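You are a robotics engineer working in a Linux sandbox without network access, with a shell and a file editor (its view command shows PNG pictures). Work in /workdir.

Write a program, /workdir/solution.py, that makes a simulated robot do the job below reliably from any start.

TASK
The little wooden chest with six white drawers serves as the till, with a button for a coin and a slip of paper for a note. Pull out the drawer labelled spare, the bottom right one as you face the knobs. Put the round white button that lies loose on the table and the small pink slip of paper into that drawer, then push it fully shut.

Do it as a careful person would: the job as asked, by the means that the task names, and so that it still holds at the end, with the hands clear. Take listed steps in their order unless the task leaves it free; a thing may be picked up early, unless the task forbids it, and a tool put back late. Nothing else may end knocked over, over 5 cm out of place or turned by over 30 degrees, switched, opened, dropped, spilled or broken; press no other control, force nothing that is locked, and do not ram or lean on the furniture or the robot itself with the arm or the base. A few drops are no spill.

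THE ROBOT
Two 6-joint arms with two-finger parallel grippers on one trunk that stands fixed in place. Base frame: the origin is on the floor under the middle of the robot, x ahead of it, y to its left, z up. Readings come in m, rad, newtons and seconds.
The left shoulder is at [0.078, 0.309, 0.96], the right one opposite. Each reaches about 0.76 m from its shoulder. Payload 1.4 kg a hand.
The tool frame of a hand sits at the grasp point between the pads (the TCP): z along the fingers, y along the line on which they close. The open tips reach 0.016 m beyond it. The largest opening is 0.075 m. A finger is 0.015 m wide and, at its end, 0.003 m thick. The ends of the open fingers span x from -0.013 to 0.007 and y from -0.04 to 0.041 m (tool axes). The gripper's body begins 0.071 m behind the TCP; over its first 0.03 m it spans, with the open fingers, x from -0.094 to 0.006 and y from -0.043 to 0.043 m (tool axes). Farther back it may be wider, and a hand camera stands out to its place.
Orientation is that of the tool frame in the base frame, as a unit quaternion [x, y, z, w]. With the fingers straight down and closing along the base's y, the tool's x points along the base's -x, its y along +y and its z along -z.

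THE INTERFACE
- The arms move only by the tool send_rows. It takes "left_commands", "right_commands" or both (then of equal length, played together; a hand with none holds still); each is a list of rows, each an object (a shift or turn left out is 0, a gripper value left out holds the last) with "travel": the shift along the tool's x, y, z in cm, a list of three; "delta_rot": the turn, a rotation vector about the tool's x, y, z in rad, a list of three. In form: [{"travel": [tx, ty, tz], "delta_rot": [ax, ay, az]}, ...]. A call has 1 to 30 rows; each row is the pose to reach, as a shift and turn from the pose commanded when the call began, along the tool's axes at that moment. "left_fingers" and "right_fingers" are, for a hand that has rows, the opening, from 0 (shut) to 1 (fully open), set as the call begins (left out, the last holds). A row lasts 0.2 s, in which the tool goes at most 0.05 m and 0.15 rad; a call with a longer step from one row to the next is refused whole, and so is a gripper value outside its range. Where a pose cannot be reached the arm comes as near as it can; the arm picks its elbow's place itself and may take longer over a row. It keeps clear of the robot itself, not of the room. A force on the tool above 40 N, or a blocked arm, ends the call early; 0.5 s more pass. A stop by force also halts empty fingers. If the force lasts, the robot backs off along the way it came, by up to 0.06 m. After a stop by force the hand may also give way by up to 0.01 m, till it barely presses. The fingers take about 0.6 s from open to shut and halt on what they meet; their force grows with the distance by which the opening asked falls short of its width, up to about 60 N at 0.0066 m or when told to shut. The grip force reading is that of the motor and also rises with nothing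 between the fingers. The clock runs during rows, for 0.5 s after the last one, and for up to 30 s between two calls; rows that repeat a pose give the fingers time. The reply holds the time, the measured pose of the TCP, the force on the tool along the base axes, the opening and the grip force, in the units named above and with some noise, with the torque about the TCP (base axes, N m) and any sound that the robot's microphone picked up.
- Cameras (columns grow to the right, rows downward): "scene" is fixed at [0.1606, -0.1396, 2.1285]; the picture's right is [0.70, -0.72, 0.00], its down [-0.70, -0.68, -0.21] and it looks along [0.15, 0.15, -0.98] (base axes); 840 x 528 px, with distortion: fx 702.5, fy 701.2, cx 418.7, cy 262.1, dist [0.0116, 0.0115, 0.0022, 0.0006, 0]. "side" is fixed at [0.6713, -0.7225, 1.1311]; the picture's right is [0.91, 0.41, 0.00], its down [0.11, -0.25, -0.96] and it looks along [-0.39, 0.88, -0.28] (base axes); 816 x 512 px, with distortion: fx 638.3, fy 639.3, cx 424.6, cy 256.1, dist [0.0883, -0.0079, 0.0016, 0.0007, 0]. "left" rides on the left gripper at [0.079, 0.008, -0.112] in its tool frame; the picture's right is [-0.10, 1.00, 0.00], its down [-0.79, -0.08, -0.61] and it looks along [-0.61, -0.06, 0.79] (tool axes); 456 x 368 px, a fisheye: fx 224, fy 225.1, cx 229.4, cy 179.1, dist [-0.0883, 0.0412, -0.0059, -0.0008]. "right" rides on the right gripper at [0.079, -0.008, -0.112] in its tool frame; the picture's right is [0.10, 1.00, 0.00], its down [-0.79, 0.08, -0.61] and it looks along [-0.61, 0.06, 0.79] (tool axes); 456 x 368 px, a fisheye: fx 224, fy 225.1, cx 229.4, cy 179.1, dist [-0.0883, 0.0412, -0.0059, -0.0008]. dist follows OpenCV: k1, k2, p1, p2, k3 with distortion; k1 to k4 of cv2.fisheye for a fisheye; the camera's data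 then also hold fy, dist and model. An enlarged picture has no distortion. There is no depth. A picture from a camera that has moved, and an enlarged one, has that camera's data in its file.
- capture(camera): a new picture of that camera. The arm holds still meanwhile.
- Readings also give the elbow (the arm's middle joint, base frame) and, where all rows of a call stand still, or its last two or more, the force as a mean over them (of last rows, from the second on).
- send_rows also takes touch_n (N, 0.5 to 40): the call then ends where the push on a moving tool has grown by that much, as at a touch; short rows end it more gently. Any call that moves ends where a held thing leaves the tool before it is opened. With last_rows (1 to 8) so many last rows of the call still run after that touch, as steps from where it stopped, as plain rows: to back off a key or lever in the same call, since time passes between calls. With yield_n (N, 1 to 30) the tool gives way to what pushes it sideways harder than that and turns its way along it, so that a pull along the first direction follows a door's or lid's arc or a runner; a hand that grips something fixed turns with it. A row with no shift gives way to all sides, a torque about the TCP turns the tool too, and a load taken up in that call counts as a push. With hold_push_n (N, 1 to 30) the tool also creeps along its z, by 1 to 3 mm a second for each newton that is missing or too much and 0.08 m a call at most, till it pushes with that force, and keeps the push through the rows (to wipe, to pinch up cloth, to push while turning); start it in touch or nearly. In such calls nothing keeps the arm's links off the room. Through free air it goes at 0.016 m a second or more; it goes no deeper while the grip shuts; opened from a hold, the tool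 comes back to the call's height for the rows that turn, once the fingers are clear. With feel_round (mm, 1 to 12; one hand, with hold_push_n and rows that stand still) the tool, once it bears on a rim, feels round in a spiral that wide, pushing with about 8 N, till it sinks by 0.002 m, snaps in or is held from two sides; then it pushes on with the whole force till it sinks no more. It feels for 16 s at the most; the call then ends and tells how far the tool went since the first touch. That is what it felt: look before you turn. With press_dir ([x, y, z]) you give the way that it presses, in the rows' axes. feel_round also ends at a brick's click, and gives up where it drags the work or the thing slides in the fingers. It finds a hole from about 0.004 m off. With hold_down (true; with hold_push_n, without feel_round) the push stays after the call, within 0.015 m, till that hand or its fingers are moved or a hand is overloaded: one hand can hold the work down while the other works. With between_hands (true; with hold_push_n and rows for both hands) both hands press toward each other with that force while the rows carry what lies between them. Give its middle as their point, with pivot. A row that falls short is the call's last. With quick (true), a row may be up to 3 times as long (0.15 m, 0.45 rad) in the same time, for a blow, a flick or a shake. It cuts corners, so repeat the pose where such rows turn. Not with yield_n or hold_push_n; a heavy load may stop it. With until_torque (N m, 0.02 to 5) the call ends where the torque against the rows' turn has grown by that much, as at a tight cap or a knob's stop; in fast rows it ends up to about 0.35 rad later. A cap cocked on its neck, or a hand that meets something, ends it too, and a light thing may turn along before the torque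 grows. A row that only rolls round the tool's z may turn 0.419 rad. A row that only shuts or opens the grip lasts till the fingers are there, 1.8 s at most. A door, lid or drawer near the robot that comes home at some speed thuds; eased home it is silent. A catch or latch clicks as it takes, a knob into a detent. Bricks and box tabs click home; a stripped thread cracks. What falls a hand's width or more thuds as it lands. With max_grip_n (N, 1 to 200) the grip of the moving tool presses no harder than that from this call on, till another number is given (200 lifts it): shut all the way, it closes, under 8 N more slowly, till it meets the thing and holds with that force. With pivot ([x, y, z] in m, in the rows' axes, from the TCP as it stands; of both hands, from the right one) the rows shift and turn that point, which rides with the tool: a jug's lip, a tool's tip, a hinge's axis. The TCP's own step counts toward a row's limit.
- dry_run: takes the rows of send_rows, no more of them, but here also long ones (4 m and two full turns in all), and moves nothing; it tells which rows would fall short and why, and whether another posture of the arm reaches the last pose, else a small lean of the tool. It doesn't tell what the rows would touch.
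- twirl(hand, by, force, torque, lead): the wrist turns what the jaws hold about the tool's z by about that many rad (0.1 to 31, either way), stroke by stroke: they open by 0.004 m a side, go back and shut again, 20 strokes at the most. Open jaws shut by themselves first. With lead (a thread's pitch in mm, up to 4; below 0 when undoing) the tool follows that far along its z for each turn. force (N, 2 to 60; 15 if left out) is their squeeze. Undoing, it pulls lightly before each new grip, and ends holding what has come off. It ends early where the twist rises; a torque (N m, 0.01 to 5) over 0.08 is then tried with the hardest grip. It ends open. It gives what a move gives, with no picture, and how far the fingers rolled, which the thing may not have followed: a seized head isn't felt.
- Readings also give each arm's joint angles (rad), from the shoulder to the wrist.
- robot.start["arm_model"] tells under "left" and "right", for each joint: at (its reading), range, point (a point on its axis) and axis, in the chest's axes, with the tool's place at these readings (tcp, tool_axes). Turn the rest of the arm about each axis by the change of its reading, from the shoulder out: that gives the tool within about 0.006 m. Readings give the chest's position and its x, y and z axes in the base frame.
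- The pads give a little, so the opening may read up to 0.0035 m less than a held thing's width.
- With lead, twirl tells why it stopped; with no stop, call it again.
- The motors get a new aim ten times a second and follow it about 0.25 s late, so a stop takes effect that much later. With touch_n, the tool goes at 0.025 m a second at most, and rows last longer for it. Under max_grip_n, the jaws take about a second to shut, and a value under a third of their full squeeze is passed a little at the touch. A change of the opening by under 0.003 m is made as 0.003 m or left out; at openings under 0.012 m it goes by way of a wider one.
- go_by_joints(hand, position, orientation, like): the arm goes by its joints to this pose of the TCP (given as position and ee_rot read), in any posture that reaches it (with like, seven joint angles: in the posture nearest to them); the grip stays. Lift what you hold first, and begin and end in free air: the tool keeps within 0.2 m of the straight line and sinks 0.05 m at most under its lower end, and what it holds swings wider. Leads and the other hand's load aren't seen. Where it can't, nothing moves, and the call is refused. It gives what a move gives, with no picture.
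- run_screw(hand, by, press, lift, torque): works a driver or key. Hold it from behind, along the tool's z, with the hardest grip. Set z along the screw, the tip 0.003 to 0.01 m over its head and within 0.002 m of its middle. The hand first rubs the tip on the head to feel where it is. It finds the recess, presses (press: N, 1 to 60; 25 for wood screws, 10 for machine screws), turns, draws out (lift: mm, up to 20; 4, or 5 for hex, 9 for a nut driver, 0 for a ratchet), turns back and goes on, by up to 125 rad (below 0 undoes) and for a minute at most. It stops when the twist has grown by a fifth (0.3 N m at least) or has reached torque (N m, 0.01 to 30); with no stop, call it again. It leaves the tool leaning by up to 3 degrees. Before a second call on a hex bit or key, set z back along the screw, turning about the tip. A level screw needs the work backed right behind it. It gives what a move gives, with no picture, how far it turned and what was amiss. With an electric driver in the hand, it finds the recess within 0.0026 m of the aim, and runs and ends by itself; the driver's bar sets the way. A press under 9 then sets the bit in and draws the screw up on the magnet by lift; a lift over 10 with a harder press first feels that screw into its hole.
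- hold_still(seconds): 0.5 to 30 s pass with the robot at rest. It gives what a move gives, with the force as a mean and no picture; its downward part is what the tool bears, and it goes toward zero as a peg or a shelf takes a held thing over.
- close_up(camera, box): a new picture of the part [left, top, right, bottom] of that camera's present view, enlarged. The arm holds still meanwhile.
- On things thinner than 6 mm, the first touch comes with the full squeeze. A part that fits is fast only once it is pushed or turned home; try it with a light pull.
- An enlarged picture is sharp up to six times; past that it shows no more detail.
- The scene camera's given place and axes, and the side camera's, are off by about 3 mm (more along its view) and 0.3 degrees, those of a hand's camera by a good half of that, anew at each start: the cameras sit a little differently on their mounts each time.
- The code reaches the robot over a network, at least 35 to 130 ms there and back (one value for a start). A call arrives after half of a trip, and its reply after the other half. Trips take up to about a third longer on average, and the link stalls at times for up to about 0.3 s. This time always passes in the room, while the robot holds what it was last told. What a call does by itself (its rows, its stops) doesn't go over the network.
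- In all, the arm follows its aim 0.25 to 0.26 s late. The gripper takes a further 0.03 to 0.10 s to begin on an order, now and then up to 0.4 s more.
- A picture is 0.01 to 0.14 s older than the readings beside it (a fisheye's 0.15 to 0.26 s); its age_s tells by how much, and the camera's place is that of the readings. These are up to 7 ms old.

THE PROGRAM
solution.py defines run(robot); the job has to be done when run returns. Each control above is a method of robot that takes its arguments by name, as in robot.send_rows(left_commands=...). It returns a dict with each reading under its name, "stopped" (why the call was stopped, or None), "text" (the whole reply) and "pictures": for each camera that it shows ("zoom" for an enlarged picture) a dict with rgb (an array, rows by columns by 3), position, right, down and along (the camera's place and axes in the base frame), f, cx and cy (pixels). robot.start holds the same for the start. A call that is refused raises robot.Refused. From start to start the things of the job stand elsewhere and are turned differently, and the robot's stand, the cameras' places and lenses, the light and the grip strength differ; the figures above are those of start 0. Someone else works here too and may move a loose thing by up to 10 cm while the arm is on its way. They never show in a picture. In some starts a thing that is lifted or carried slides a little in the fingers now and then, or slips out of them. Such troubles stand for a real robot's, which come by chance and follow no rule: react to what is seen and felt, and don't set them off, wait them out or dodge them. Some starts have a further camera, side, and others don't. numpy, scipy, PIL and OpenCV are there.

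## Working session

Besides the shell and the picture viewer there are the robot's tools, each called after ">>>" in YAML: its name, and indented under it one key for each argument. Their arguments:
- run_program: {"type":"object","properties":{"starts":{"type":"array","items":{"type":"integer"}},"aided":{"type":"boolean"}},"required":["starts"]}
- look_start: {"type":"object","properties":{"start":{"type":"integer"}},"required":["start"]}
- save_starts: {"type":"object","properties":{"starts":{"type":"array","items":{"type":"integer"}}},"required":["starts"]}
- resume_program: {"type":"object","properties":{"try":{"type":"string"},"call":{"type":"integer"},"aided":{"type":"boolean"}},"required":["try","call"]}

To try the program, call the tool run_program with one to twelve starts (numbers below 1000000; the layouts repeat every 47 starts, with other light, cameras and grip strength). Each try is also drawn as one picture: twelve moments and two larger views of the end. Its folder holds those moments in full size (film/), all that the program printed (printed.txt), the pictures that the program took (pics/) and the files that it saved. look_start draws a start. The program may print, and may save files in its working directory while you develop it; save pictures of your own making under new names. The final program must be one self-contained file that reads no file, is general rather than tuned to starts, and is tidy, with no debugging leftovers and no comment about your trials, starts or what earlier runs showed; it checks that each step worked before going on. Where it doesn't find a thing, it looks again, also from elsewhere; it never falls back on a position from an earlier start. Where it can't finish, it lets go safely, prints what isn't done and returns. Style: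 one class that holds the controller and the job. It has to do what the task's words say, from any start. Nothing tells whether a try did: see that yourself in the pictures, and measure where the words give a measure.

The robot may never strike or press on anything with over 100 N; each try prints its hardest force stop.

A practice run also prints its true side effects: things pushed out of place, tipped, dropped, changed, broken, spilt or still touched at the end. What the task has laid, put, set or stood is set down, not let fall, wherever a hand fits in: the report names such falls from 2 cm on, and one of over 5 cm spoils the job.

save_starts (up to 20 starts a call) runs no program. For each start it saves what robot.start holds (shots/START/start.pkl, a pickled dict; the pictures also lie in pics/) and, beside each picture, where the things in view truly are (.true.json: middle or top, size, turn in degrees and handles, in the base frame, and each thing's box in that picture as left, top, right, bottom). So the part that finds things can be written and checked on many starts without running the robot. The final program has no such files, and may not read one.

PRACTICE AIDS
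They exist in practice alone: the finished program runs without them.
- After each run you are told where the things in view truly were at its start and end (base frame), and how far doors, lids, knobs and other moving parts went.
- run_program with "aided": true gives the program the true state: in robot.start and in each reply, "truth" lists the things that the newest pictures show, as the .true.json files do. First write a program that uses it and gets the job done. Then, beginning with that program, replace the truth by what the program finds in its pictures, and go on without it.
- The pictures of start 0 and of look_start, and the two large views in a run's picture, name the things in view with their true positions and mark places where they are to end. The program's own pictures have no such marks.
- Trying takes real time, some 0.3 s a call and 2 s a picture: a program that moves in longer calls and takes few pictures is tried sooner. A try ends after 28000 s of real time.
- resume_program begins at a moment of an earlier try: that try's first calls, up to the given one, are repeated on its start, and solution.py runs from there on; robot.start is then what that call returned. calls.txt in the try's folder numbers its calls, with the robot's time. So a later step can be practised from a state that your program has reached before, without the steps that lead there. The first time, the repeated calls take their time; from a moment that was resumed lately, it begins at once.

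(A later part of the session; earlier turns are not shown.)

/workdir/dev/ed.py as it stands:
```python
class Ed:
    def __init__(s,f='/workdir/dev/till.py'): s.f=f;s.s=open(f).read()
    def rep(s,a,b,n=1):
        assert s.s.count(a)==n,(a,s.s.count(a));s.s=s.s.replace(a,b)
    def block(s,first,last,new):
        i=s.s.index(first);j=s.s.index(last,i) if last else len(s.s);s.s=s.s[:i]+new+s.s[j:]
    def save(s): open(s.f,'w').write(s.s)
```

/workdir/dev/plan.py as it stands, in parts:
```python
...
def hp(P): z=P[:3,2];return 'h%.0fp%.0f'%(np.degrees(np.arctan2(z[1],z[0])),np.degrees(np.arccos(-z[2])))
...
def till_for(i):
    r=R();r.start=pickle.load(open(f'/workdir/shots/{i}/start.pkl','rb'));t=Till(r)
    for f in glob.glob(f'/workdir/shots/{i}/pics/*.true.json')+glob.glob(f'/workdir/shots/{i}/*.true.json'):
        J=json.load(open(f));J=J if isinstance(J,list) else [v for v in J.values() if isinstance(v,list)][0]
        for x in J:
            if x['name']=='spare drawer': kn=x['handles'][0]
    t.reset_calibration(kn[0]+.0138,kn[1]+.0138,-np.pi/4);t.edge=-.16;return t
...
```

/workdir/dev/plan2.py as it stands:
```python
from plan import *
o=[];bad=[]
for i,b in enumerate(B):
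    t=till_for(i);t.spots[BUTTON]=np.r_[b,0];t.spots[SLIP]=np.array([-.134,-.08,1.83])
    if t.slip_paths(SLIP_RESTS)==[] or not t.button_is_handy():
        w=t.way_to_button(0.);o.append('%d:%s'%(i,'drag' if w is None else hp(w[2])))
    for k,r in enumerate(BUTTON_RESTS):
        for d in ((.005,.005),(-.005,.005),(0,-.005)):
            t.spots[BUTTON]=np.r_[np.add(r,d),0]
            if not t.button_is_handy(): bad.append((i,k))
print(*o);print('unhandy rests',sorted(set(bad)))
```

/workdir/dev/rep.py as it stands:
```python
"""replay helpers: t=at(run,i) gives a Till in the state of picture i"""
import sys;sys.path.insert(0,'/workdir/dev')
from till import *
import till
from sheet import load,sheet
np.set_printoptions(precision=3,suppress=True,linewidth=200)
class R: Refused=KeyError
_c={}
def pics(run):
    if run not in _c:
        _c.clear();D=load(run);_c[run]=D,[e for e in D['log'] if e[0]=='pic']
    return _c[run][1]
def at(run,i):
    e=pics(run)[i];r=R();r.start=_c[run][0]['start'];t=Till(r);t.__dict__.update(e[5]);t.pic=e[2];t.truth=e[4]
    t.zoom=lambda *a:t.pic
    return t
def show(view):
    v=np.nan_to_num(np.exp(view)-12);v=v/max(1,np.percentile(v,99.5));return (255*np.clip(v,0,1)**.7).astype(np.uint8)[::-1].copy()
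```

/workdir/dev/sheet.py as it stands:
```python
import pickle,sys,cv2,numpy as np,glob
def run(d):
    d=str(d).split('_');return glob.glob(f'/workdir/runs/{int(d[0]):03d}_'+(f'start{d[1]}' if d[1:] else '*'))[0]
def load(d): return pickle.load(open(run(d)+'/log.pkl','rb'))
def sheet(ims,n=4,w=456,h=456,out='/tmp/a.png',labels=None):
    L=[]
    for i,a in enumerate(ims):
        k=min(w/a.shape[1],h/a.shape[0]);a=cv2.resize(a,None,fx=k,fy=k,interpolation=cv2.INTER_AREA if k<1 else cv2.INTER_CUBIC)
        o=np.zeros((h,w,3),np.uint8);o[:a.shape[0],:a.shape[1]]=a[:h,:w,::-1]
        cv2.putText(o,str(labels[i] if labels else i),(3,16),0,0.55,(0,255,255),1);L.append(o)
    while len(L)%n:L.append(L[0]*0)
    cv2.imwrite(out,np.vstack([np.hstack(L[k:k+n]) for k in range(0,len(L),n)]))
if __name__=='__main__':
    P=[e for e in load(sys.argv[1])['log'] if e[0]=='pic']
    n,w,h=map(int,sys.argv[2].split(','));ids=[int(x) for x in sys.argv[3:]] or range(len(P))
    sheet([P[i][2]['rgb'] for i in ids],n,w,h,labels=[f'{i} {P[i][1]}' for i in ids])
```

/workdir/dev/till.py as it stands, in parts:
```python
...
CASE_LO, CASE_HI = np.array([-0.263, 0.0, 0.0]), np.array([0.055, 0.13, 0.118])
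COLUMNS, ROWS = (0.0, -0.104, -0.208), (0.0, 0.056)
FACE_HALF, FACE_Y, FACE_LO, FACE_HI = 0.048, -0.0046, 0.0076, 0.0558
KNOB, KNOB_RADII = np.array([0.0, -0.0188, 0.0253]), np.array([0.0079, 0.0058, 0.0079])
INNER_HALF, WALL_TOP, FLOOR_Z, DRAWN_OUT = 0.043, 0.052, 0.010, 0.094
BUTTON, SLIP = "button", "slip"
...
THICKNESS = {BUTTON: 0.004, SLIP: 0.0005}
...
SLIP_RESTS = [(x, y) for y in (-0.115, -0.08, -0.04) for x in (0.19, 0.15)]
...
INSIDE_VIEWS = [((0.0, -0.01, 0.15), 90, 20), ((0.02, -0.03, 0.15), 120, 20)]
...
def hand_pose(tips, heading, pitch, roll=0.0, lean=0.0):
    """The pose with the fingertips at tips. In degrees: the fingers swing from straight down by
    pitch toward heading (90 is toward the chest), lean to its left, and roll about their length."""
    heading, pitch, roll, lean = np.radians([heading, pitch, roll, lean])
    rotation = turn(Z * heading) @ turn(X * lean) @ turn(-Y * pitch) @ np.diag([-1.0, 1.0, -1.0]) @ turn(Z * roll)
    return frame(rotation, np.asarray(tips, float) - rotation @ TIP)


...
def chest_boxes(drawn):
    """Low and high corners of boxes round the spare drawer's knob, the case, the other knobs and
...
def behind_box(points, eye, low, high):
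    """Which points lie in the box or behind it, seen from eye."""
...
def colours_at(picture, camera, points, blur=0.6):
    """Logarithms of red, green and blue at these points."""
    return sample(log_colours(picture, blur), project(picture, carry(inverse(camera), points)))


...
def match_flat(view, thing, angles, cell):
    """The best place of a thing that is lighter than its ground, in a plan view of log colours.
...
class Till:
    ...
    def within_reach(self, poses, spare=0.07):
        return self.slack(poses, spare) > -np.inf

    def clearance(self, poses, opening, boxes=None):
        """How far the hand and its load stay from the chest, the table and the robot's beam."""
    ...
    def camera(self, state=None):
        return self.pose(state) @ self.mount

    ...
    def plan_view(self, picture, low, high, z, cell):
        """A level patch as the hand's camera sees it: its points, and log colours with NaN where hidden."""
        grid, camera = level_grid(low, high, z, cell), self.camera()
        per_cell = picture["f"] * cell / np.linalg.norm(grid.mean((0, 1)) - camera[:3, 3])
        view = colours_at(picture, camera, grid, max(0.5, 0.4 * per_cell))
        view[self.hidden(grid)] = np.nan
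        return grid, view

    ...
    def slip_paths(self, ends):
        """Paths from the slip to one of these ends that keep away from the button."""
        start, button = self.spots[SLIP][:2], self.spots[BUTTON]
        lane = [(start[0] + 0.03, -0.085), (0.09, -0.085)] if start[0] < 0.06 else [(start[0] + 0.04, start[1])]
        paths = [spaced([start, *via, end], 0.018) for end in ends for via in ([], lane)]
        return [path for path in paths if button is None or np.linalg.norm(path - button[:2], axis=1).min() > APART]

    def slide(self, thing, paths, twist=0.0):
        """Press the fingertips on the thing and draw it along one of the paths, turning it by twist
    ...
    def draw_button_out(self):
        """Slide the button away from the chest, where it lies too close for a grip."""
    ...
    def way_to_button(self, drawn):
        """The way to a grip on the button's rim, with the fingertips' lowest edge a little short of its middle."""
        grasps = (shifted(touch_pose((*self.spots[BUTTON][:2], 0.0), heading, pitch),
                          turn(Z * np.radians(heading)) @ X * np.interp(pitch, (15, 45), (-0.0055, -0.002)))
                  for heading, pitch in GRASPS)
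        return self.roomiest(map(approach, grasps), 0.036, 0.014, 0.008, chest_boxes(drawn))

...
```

```bash
cd /workdir; for f in runs/019*/trace.txt runs/02*/trace.txt; do grep -A1 -E "flat button 0.0004 0\.[5-8]" $f | paste - - - | cut -c1-230 | sed "s|^|${f:5:12}|; s/  */ /g"; done
```

```text
019_start68/ flat button 0.0004 0.88	 look_at button [136. 69.2 0. ] -> [137. 71.6 0. ] [155/41 t174 tip [138.2 47.8 19. ] h111 p33 w35.6] TRUE b[135.1 70.3 2. ] s[ 183.8 -114.3 1. ] d94 	
019_start73/ flat button 0.0004 0.71	 look_at button [116. 56. 0.] -> None [183/60 t190 tip [ 76. -85.9 145.6] h104 p15 w75.2] TRUE b[118.8 61.1 2. ] s[-132.9 -80.3 1. ] d0 	--
019_start73/ flat button 0.0004 0.87	 look_at button [116. 76. 0.] -> [118.4 79. 0. ] [328/93 t356 tip [ 82.4 -84.5 148.1] h102 p15 w74.4] TRUE b[119.5 77.4 2. ] s[ 184.6 -109.3 1. ] d94 	
021_start186 flat button 0.0004 0.77	 look_at button [144. 50. 0.] -> [141.4 52.4 0. ] [25/12 t26 tip [ 76.8 -86.2 148. ] h103 p15 w75.0] TRUE b[141.4 52.6 2. ] s[-132.9 -80.3 1. ] d0 	
024_start186 flat button 0.0004 0.74	 look_at button [144. 48. 0.] -> [141.6 52. 0. ] [25/12 t27 tip [ 76. -87.5 146.1] h105 p14 w75.0] TRUE b[141.4 52.6 2. ] s[-132.9 -80.3 1. ] d0 	--
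024_start186 flat button 0.0004 0.89	 look_at button [160.6 -20. 0. ] -> [162.6 -22.8 0. ] [149/43 t168 tip [171.9 -41.9 46.2] h106 p45 w35.7] TRUE b[161.2 -19.5 2. ] s[-132.9 -80.3 1. ] d0 	
025_start209 flat button 0.0004 0.63	 look_at button [240. 178. 0.] -> None [366/121 t432 tip [ 1.8 -68.8 142.6] h91 p29 w74.9] TRUE b[-14.1 106.4 13. ] s[11.3 58.3 11. ] d0 	--
025_start209 flat button 0.0004 0.64	 look_at button [240. 180. 0.] -> None [513/179 t599 tip [ 0.5 -69.7 141.6] h90 p28 w74.9] TRUE b[-14.1 10.2 13. ] s[ 11.3 -36.5 11. ] d95 	
```

```bash
cd /workdir; python3 - <<'EOF'
import sys;sys.path.insert(0,'dev')
from rep import *
T=[]
for run,i,c in (('21_186',11,(.1414,.0524)),('19_73',59,(.119,.061)),('25_209',120,(.24,.178))):
    t=at(run,i);g,v=t.plan_view(t.pic,np.array(c)-.03,np.array(c)+.03,.004,.0004)
    T.append(np.vstack([cv2.resize(t.pic['rgb'],(300,240)),cv2.resize(show(v),(300,300))]))
cv2.imwrite('/tmp/a.png',np.hstack(T)[...,::-1])
EOF
```

```text
(no output)
```

View /tmp/a.png

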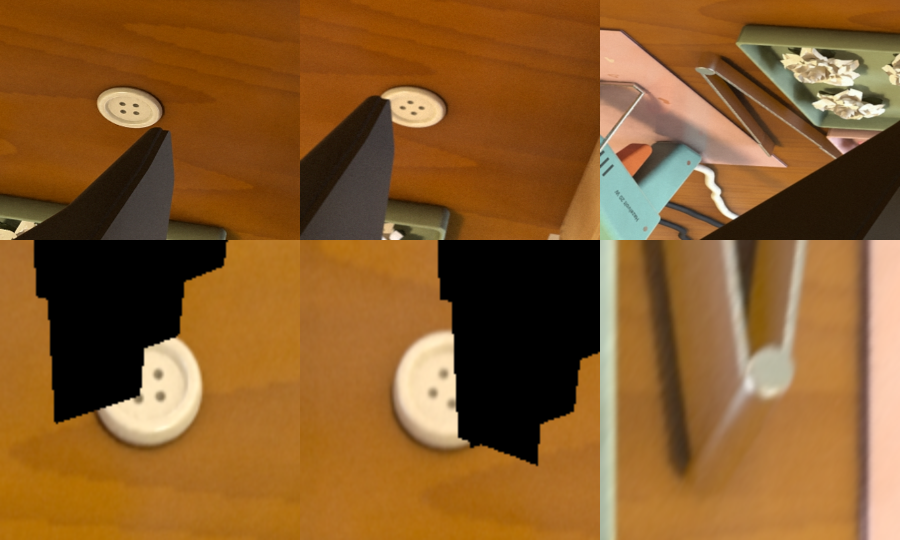

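```bash
cd /workdir; cat > /tmp/e.py <<'EOF'
import sys;sys.path.insert(0,'/workdir/dev')
from ed import Ed
e=Ed()
e.block('''    """Low and high corners of boxes round the spare''','''    return np.array(boxes)''','''    """Low and high corners of boxes round the case, the spare drawer's face and walls, and the knobs."""
    boxes = [(CASE_LO + Y * FACE_Y, CASE_HI),
             ((-FACE_HALF, FACE_Y - drawn, 0.0), (FACE_HALF, 0.003 - drawn, FACE_HI)),
             ((-FACE_HALF, -drawn, 0.0), (-INNER_HALF, 0.01, WALL_TOP)),
             ((INNER_HALF, -drawn, 0.0), (FACE_HALF, 0.01, WALL_TOP))]
    for x, z in itertools.product(COLUMNS, ROWS):
        centre = KNOB + (x, -drawn if x == z == 0 else 0.0, z)
        boxes.append((centre - KNOB_RADII, centre + (KNOB_RADII[0], FACE_Y - KNOB[1], KNOB_RADII[2])))
''')
e.block('''        for low, high in chest_boxes(self.drawn):''','''        return hidden

    def shows''','''        case, *boxes = chest_boxes(self.drawn)
        if points[..., 2].max() < FLOOR_Z:
            boxes += [case, np.array([(-FACE_HALF, -self.drawn, 0.0), (FACE_HALF, 0.01, WALL_TOP)])]
        else:
            boxes += [(case[0] + Z * FACE_HI, case[1])]
        for low, high in boxes:
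            hidden |= behind_box(points, camera[:3, 3], low - 0.001, high + 0.001)
''')
e.rep("low, high = (-INNER_HALF, -self.drawn), (INNER_HALF, 0.02)","low, high = (-INNER_HALF - 0.003, -self.drawn), (INNER_HALF + 0.003, CASE_HI[1] - self.drawn)")
e.rep("0.0, 0.0004, angles, 0.72)","0.0, 0.0004, angles, 0.8)")
e.rep("BUTTON_RESTS = [(0.16, -0.02), (0.21","BUTTON_RESTS = [(0.16, -0.02), (0.16, -0.05), (0.21")
e.rep("INSIDE_VIEWS = [((0.0, -0.01, 0.15), 90, 20), ((0.02, -0.03, 0.15), 120, 20)]","""INSIDE_VIEWS = [((0.0, -0.01, 0.15), 90, 20), ((0.02, -0.03, 0.15), 120, 20), ((-0.01, -0.03, 0.145), 155, 15),
                ((0.02, -0.05, 0.12), 70, 20)]""")
e.save()
EOF
python3 /tmp/e.py; cd dev; python3 plan2.py | tail -1; python3 - <<'EOF'
from plan import *
bad=[]
for i in range(47):
    t=till_for(i);t.drawn=.094
    for k,v in enumerate(INSIDE_VIEWS):
        P=hand_pose(*v)
        if not t.within_reach([P],.03): bad.append((i,k))
print('unreachable',bad,[round(t.clearance([hand_pose(*v)],.075),3) for v in INSIDE_VIEWS])
from rep import *
P=pics('25_209')
for i,e in enumerate(P):
    if e[1].endswith('in_drawer') :
        t=at('25_209',i);low, high = (-INNER_HALF - 0.003, -t.drawn), (INNER_HALF + 0.003, CASE_HI[1] - t.drawn)
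        g,v=t.plan_view(t.pic,low,high,FLOOR_Z+.004,.001);s,r,c,_=match_flat(v,BUTTON,[0.],.001);print(i,'%.2f'%s,(1000*g[r,c,:2]).round(),end=' | ')
EOF
```

```text
unhandy rests []
unreachable [] [np.float64(0.032), np.float64(0.032), np.float64(0.025), np.float64(0.026)]
33 0.63 [-13.  11.] | 34 0.67 [-14.  11.] | 35 0.74 [-13.  11.] | 36 0.76 [-14.  11.] | 50 0.64 [-14.  11.] | 51 0.66 [-14.  11.] | 52 0.71 [-13.  11.] | 53 0.73 [-14.  11.] | 60 0.60 [-15.  11.] | 61 0.63 [-14.  12.] | 96 0.65 [-14.  11.] | 97 0.65 [-14.  12.] | 98 0.68 [-12.  11.] | 99 0.72 [-14.  11.] | 137 0.64 [-14.  11.] | 138 0.66 [-14.  12.] | 139 0.72 [-12.  10.] | 140 0.73 [-14.  11.] | 179 0.61 [-14.  12.] | 180 0.66 [-14.  12.] | 181 0.70 [-12.  11.] | 182 0.71 [-14.  11.] | 
```

```bash
cd /workdir/dev; python3 - <<'EOF'
from rep import *
T=[]
for i in (34,36):
    t=at('25_209',i);low, high = (-INNER_HALF - 0.003, -t.drawn), (INNER_HALF + 0.003, CASE_HI[1] - t.drawn)
    g,v=t.plan_view(t.pic,low,high,FLOOR_Z+.004,.0004);T.append(show(v));T.append(show(colours_at(t.pic,t.camera(),g)))
cv2.imwrite('/tmp/a.png',np.hstack(T)[...,::-1])
EOF
```

```text
(no output)
```

View /tmp/a.png

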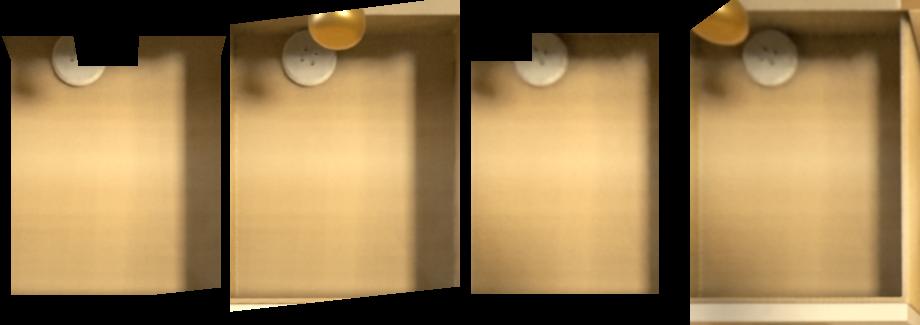

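```bash
cd /workdir/dev; sed -i 's/boxes += \[(case\[0\] + Z \* FACE_HI, case\[1\])\]/boxes += [(case[0] + Z * (ROWS[1] + FACE_LO), case[1])]/' till.py; python3 - <<'EOF'
from rep import *
import glob
def sc(run,things):
  P=pics(run)
  for i,e in enumerate(P):
    if e[1].endswith('in_drawer') and not P[i-1][1].endswith('in_drawer') and 'take_bear' not in e[1]: pass
    if e[1].split('/')[-1]=='in_drawer':
        t=at(run,i);low, high = (-INNER_HALF - 0.003, -t.drawn), (INNER_HALF + 0.003, CASE_HI[1] - t.drawn)
        for th in things:
            g,v=t.plan_view(t.pic,low,high,FLOOR_Z+THICKNESS[th],.001);s,r,c,_=match_flat(v,th,[0.] if th==BUTTON else np.radians(np.arange(0,180,6)),.001);print('%d%s%.0f'%(i,th[0],100*s),end=' ')
  print()
for r in ('25_209','25_189','25_211','25_221','25_222','25_228'): sc(r,(BUTTON,SLIP))
EOF
```

```text
33b70 33s55 34b75 34s55 35b90 35s56 36b92 36s58 50b73 50s54 51b75 51s55 52b91 52s58 53b89 53s59 60b71 60s91 61b72 61s96 96b72 96s92 97b74 97s96 98b88 98s94 99b87 99s96 137b74 137s91 138b75 138s96 139b92 139s95 140b88 140s96 179b73 179s92 180b75 180s96 181b90 181s94 182b87 182s96 
35b94 35s59 36b94 36s56 43b60 43s89 44b52 44s95 
29b92 29s56 30b91 30s58 37b55 37s89 38b52 38s93 
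30b93 30s57 31b89 31s54 38b57 38s90 39b54 39s93 
30b93 30s52 31b92 31s55 38b58 38s92 39b49 39s96 
34b92 34s49 35b93 35s51 42b48 42s92 43b53 43s92 
```

```bash
cd /workdir/dev; cat > plan3.py <<'EOF'
# offline: for which moved places of the slip (or button) is there a way?
from plan import *
import collections
ch=collections.defaultdict(list)
for i in range(47): ch[tuple(till_for(i).state[6:8].round(2))].append(i)
print({k:len(v) for k,v in ch.items()})
def co(th,way,op): raise Stop
rows=collections.defaultdict(str)
for key in sorted(ch,key=lambda k:-len(ch[k]))[:int(sys.argv[1])]:
    t=till_for(ch[key][0]);t.come_over=co;t.spots[BUTTON]=np.array([.16,-.02,0])
    for y in np.arange(-.03,-.136,-.015):
        for x in np.arange(-.234,-.03,.02):
            if np.hypot(x+.134,y+.08)>.101: rows[y]+=' ';continue
            t.spots[SLIP]=np.array([x,y,1.83])
            try: t.move_slip() if hasattr(t,'move_slip') else t.slide(SLIP,t.slip_paths(SLIP_RESTS));rows[y]+='X'
            except Stop: rows[y]+='.'
        rows[y]+=' | '
for y,r in rows.items(): print('%.3f'%y,r)
EOF
time python3 plan3.py 3
```

```text
Still running in the background as job /tmp/bash_jobs.1000/e32446e7048b (pid 6352).
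```

```bash
cd /workdir/dev; cat /tmp/bash_jobs.1000/e32446e7048b/stdout; kill -- -6352; cat > /tmp/t.py <<'EOF'
import sys;sys.path.insert(0,'/workdir/dev')
from plan import *
import cProfile,pstats
def co(th,way,op): print(hp(way[2]));raise Stop
t=till_for(0);t.come_over=co;t.spots[BUTTON]=np.array([.16,-.02,0]);print(t.state[6:8])
for p in ((-.134,-.08),(-.134,-.045),(-.194,-.12)):
    t.spots[SLIP]=np.array([*p,1.83]);t0=time.time()
    try: print(t.slide(SLIP,t.slip_paths(SLIP_RESTS)))
    except Stop: pass
    print(p,time.time()-t0,flush=True)
EOF
timeout 400 python3 /tmp/t.py
```

```text
[ 0.4268 -0.0022]
h150p32
(-0.134, -0.08) 2.321298837661743
h118p33
(-0.134, -0.045) 12.619234561920166
h161p43
(-0.194, -0.12) 4.635457754135132
```

```bash
cd /workdir/dev; cat > plan3.py <<'EOF'
# offline: for which moved places of the slip is there a way?  plan3.py layout
from plan import *
def co(th,way,op): raise Stop
t=till_for(int(sys.argv[1]));t.come_over=co;t.spots[BUTTON]=np.array([.16,-.02,0]);print(t.state[6:8].round(3))
for y in (-.03,-.045,-.075,-.105,-.13):
    r='';t0=time.time()
    for x in np.arange(-.234,-.03,.025):
        if np.hypot(x+.134,y+.08)>.105: r+=' ';continue
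        t.spots[SLIP]=np.array([x,y,1.83])
        try: t.slide(SLIP,t.slip_paths(SLIP_RESTS));r+='X'
        except Stop: r+='.'
    print('%.3f'%y,r,'%.0fs'%(time.time()-t0),flush=True)
EOF
python3 - <<'EOF'
from plan import *
import collections
ch=collections.defaultdict(list)
for i in range(47): ch[tuple(till_for(i).state[6:8].round(2).tolist())].append(i)
print({k:(v[0],len(v)) for k,v in ch.items()})
EOF
export OMP_NUM_THREADS=1 OPENBLAS_NUM_THREADS=1; (timeout 560 python3 plan3.py 0 > /tmp/m0.txt &  timeout 560 python3 plan3.py 1 > /tmp/m1.txt; wait); paste /tmp/m0.txt /tmp/m1.txt
```

```text
{(0.43, -0.0): (0, 27), (0.43, 0.07): (1, 2), (0.46, 0.03): (10, 8), (0.39, 0.03): (12, 10)}
[ 0.427 -0.002]	[0.427 0.068]
-0.030  XX..X..  81s	-0.030  XX..X..  83s
-0.045  XX.....  85s	-0.045  XX.....  87s
-0.075 ......... 31s	-0.075 ......... 32s
-0.105 X........ 30s	-0.105 X........ 30s
-0.130  .......  31s	-0.130  .......  26s
```

```bash
cd /workdir; python3 - <<'EOF'
import glob,re,numpy as np
n=0
for f in sorted(glob.glob('runs/0[12]*/trace.txt')):
    if int(f[5:8])<13 or int(f[5:8]) in (22,24): continue
    n+=1;last={};touched=set()
    for l in open(f):
        w=l.split()
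        if w[:1]==['relax'] or w[:2]==['grip','0']: last={}
        if 'TRUE' in l:
            for k in 'bs':
                m=re.search(' '+k+r'\[(.*?)\]',l[l.index('TRUE'):])
                if m:
                    p=np.array(m.group(1).split(),float)
                    if k in last and np.linalg.norm((p-last[k])[:2])>8 and p[2]<5 and last[k][2]<5: print(f[5:-10],k,last[k][:2],'->',p[:2],re.search(r' t(\d+)',l).group(1))
                    last[k]=p
print(n)
EOF
```

```text
013_start3 b [  -8.5 -146.8] -> [  42.4 -132.6] 93
020_start68 b [94.8 75.3] -> [87.7 18.7] 34
025_start189 b [ 58. -45.] -> [  31.1 -119.9] 33
39
```

```bash
cd /workdir/dev; cat > /tmp/e.py <<'EOF'
import sys;sys.path.insert(0,'/workdir/dev')
from ed import Ed
e=Ed()
e.rep('''    def slide(self, thing, paths, twist=0.0):
        """Press the fingertips on the thing and draw it along one of the paths, turning it by twist
        (degrees). False where the hand has no room for any of them."""
        spot = self.spots[thing]
        opening, off_middle, depth = (0.014, 0.008, 0.004) if thing == SLIP else (0.0, 0.0, 0.006)
''','''    def slide(self, thing, paths, off_middle=0.0, twist=0.0):
        """Press the fingertips on the thing, off its middle along its length, and draw it along one of the
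        paths, turning it by twist (degrees). False where the hand has no room for any of them."""
        spot = self.spots[thing]
        opening, depth = (0.014, 0.004) if thing == SLIP else (0.0, 0.006)
''')
e.rep("return self.slide(SLIP, self.slip_paths([end]), twist)","return self.slide(SLIP, self.slip_paths([end]), 0.008, twist)")
e.rep("elif not (paths and self.slide(SLIP, paths)):","elif not (paths and any(self.slide(SLIP, paths, off_middle) for off_middle in (0.008, -0.014))):")
e.save()
EOF
python3 /tmp/e.py; cat > plan4.py <<'EOF'
# offline: for which places of the button is there a way?  plan4.py layout
from plan import *
def co(th,way,op): raise Stop
t=till_for(int(sys.argv[1]));t.come_over=co;t.spots[SLIP]=np.array([-.134,-.08,1.83]);print(t.state[6:8].round(3))
for y in (.12,.09,.06,.03,0,-.02,-.04,-.07,-.1,-.14):
    r=''
    for x in np.arange(-.12,.34,.03):
        if x<.07 and y>-.018 or x>.1 and x<.23 and y>.1: r+=' ';continue
        t.spots[BUTTON]=np.array([x+.015*(abs(x-.06)<.001 and y>-.018),y,0])
        w=t.way_to_button(0.)
        if w is not None: r+=str(int(np.degrees(np.arccos(-w[2][2,2]))//10));continue
        try: t.draw_button_out();r+='X'
        except Stop: r+='d'
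    print('%5.2f'%y,r,flush=True)
EOF
export OMP_NUM_THREADS=1 OPENBLAS_NUM_THREADS=1; (timeout 560 python3 plan4.py 12 > /tmp/m0.txt &  timeout 560 python3 plan4.py 10 > /tmp/m1.txt; wait); paste /tmp/m0.txt /tmp/m1.txt
```

```text
[0.392 0.033]	[0.463 0.033]
 0.12        d    444X	 0.12        X    XXXX
 0.09        d33334444	 0.09        d4444XXXX
 0.06        d22233344	 0.06        d344444XX
 0.03        d11222333	 0.03        d3333444X
 0.00        411112223	 0.00        422333444
-0.02 XXddXdd411111223	-0.02 ddddXdd422233334
-0.04 d444444411111122	-0.04 4444444411222334
-0.07 4333333221111112	-0.07 3333333221112233
-0.10 3222221111111111	-0.10 2222221111111223
-0.14 X411111111111111	-0.14 1111111111111112
```

```bash
cd /workdir; awk 'length>120{print FILENAME": "FNR": "length}' dev/till.py; python3 - <<'EOF'
import ast,re
s=open('dev/till.py').read();T=ast.parse(s)
names=[n.name for n in ast.walk(T) if isinstance(n,ast.FunctionDef)]+[x.id for n in T.body if isinstance(n,ast.Assign) for t in n.targets for x in ast.walk(t) if isinstance(x,ast.Name)]
print([n for n in names if len(re.findall(r'\b'+n+r'\b',s))<2])
EOF
cp dev/till.py dev/till_v6.py; cp dev/till.py solution.py; python3 -c "print([(s,s%47) for s in (1001,1004,1011,1013,1024,1037)])"
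```

```text
['run', '__init__']
[(1001, 14), (1004, 17), (1011, 24), (1013, 26), (1024, 37), (1037, 3)]
```

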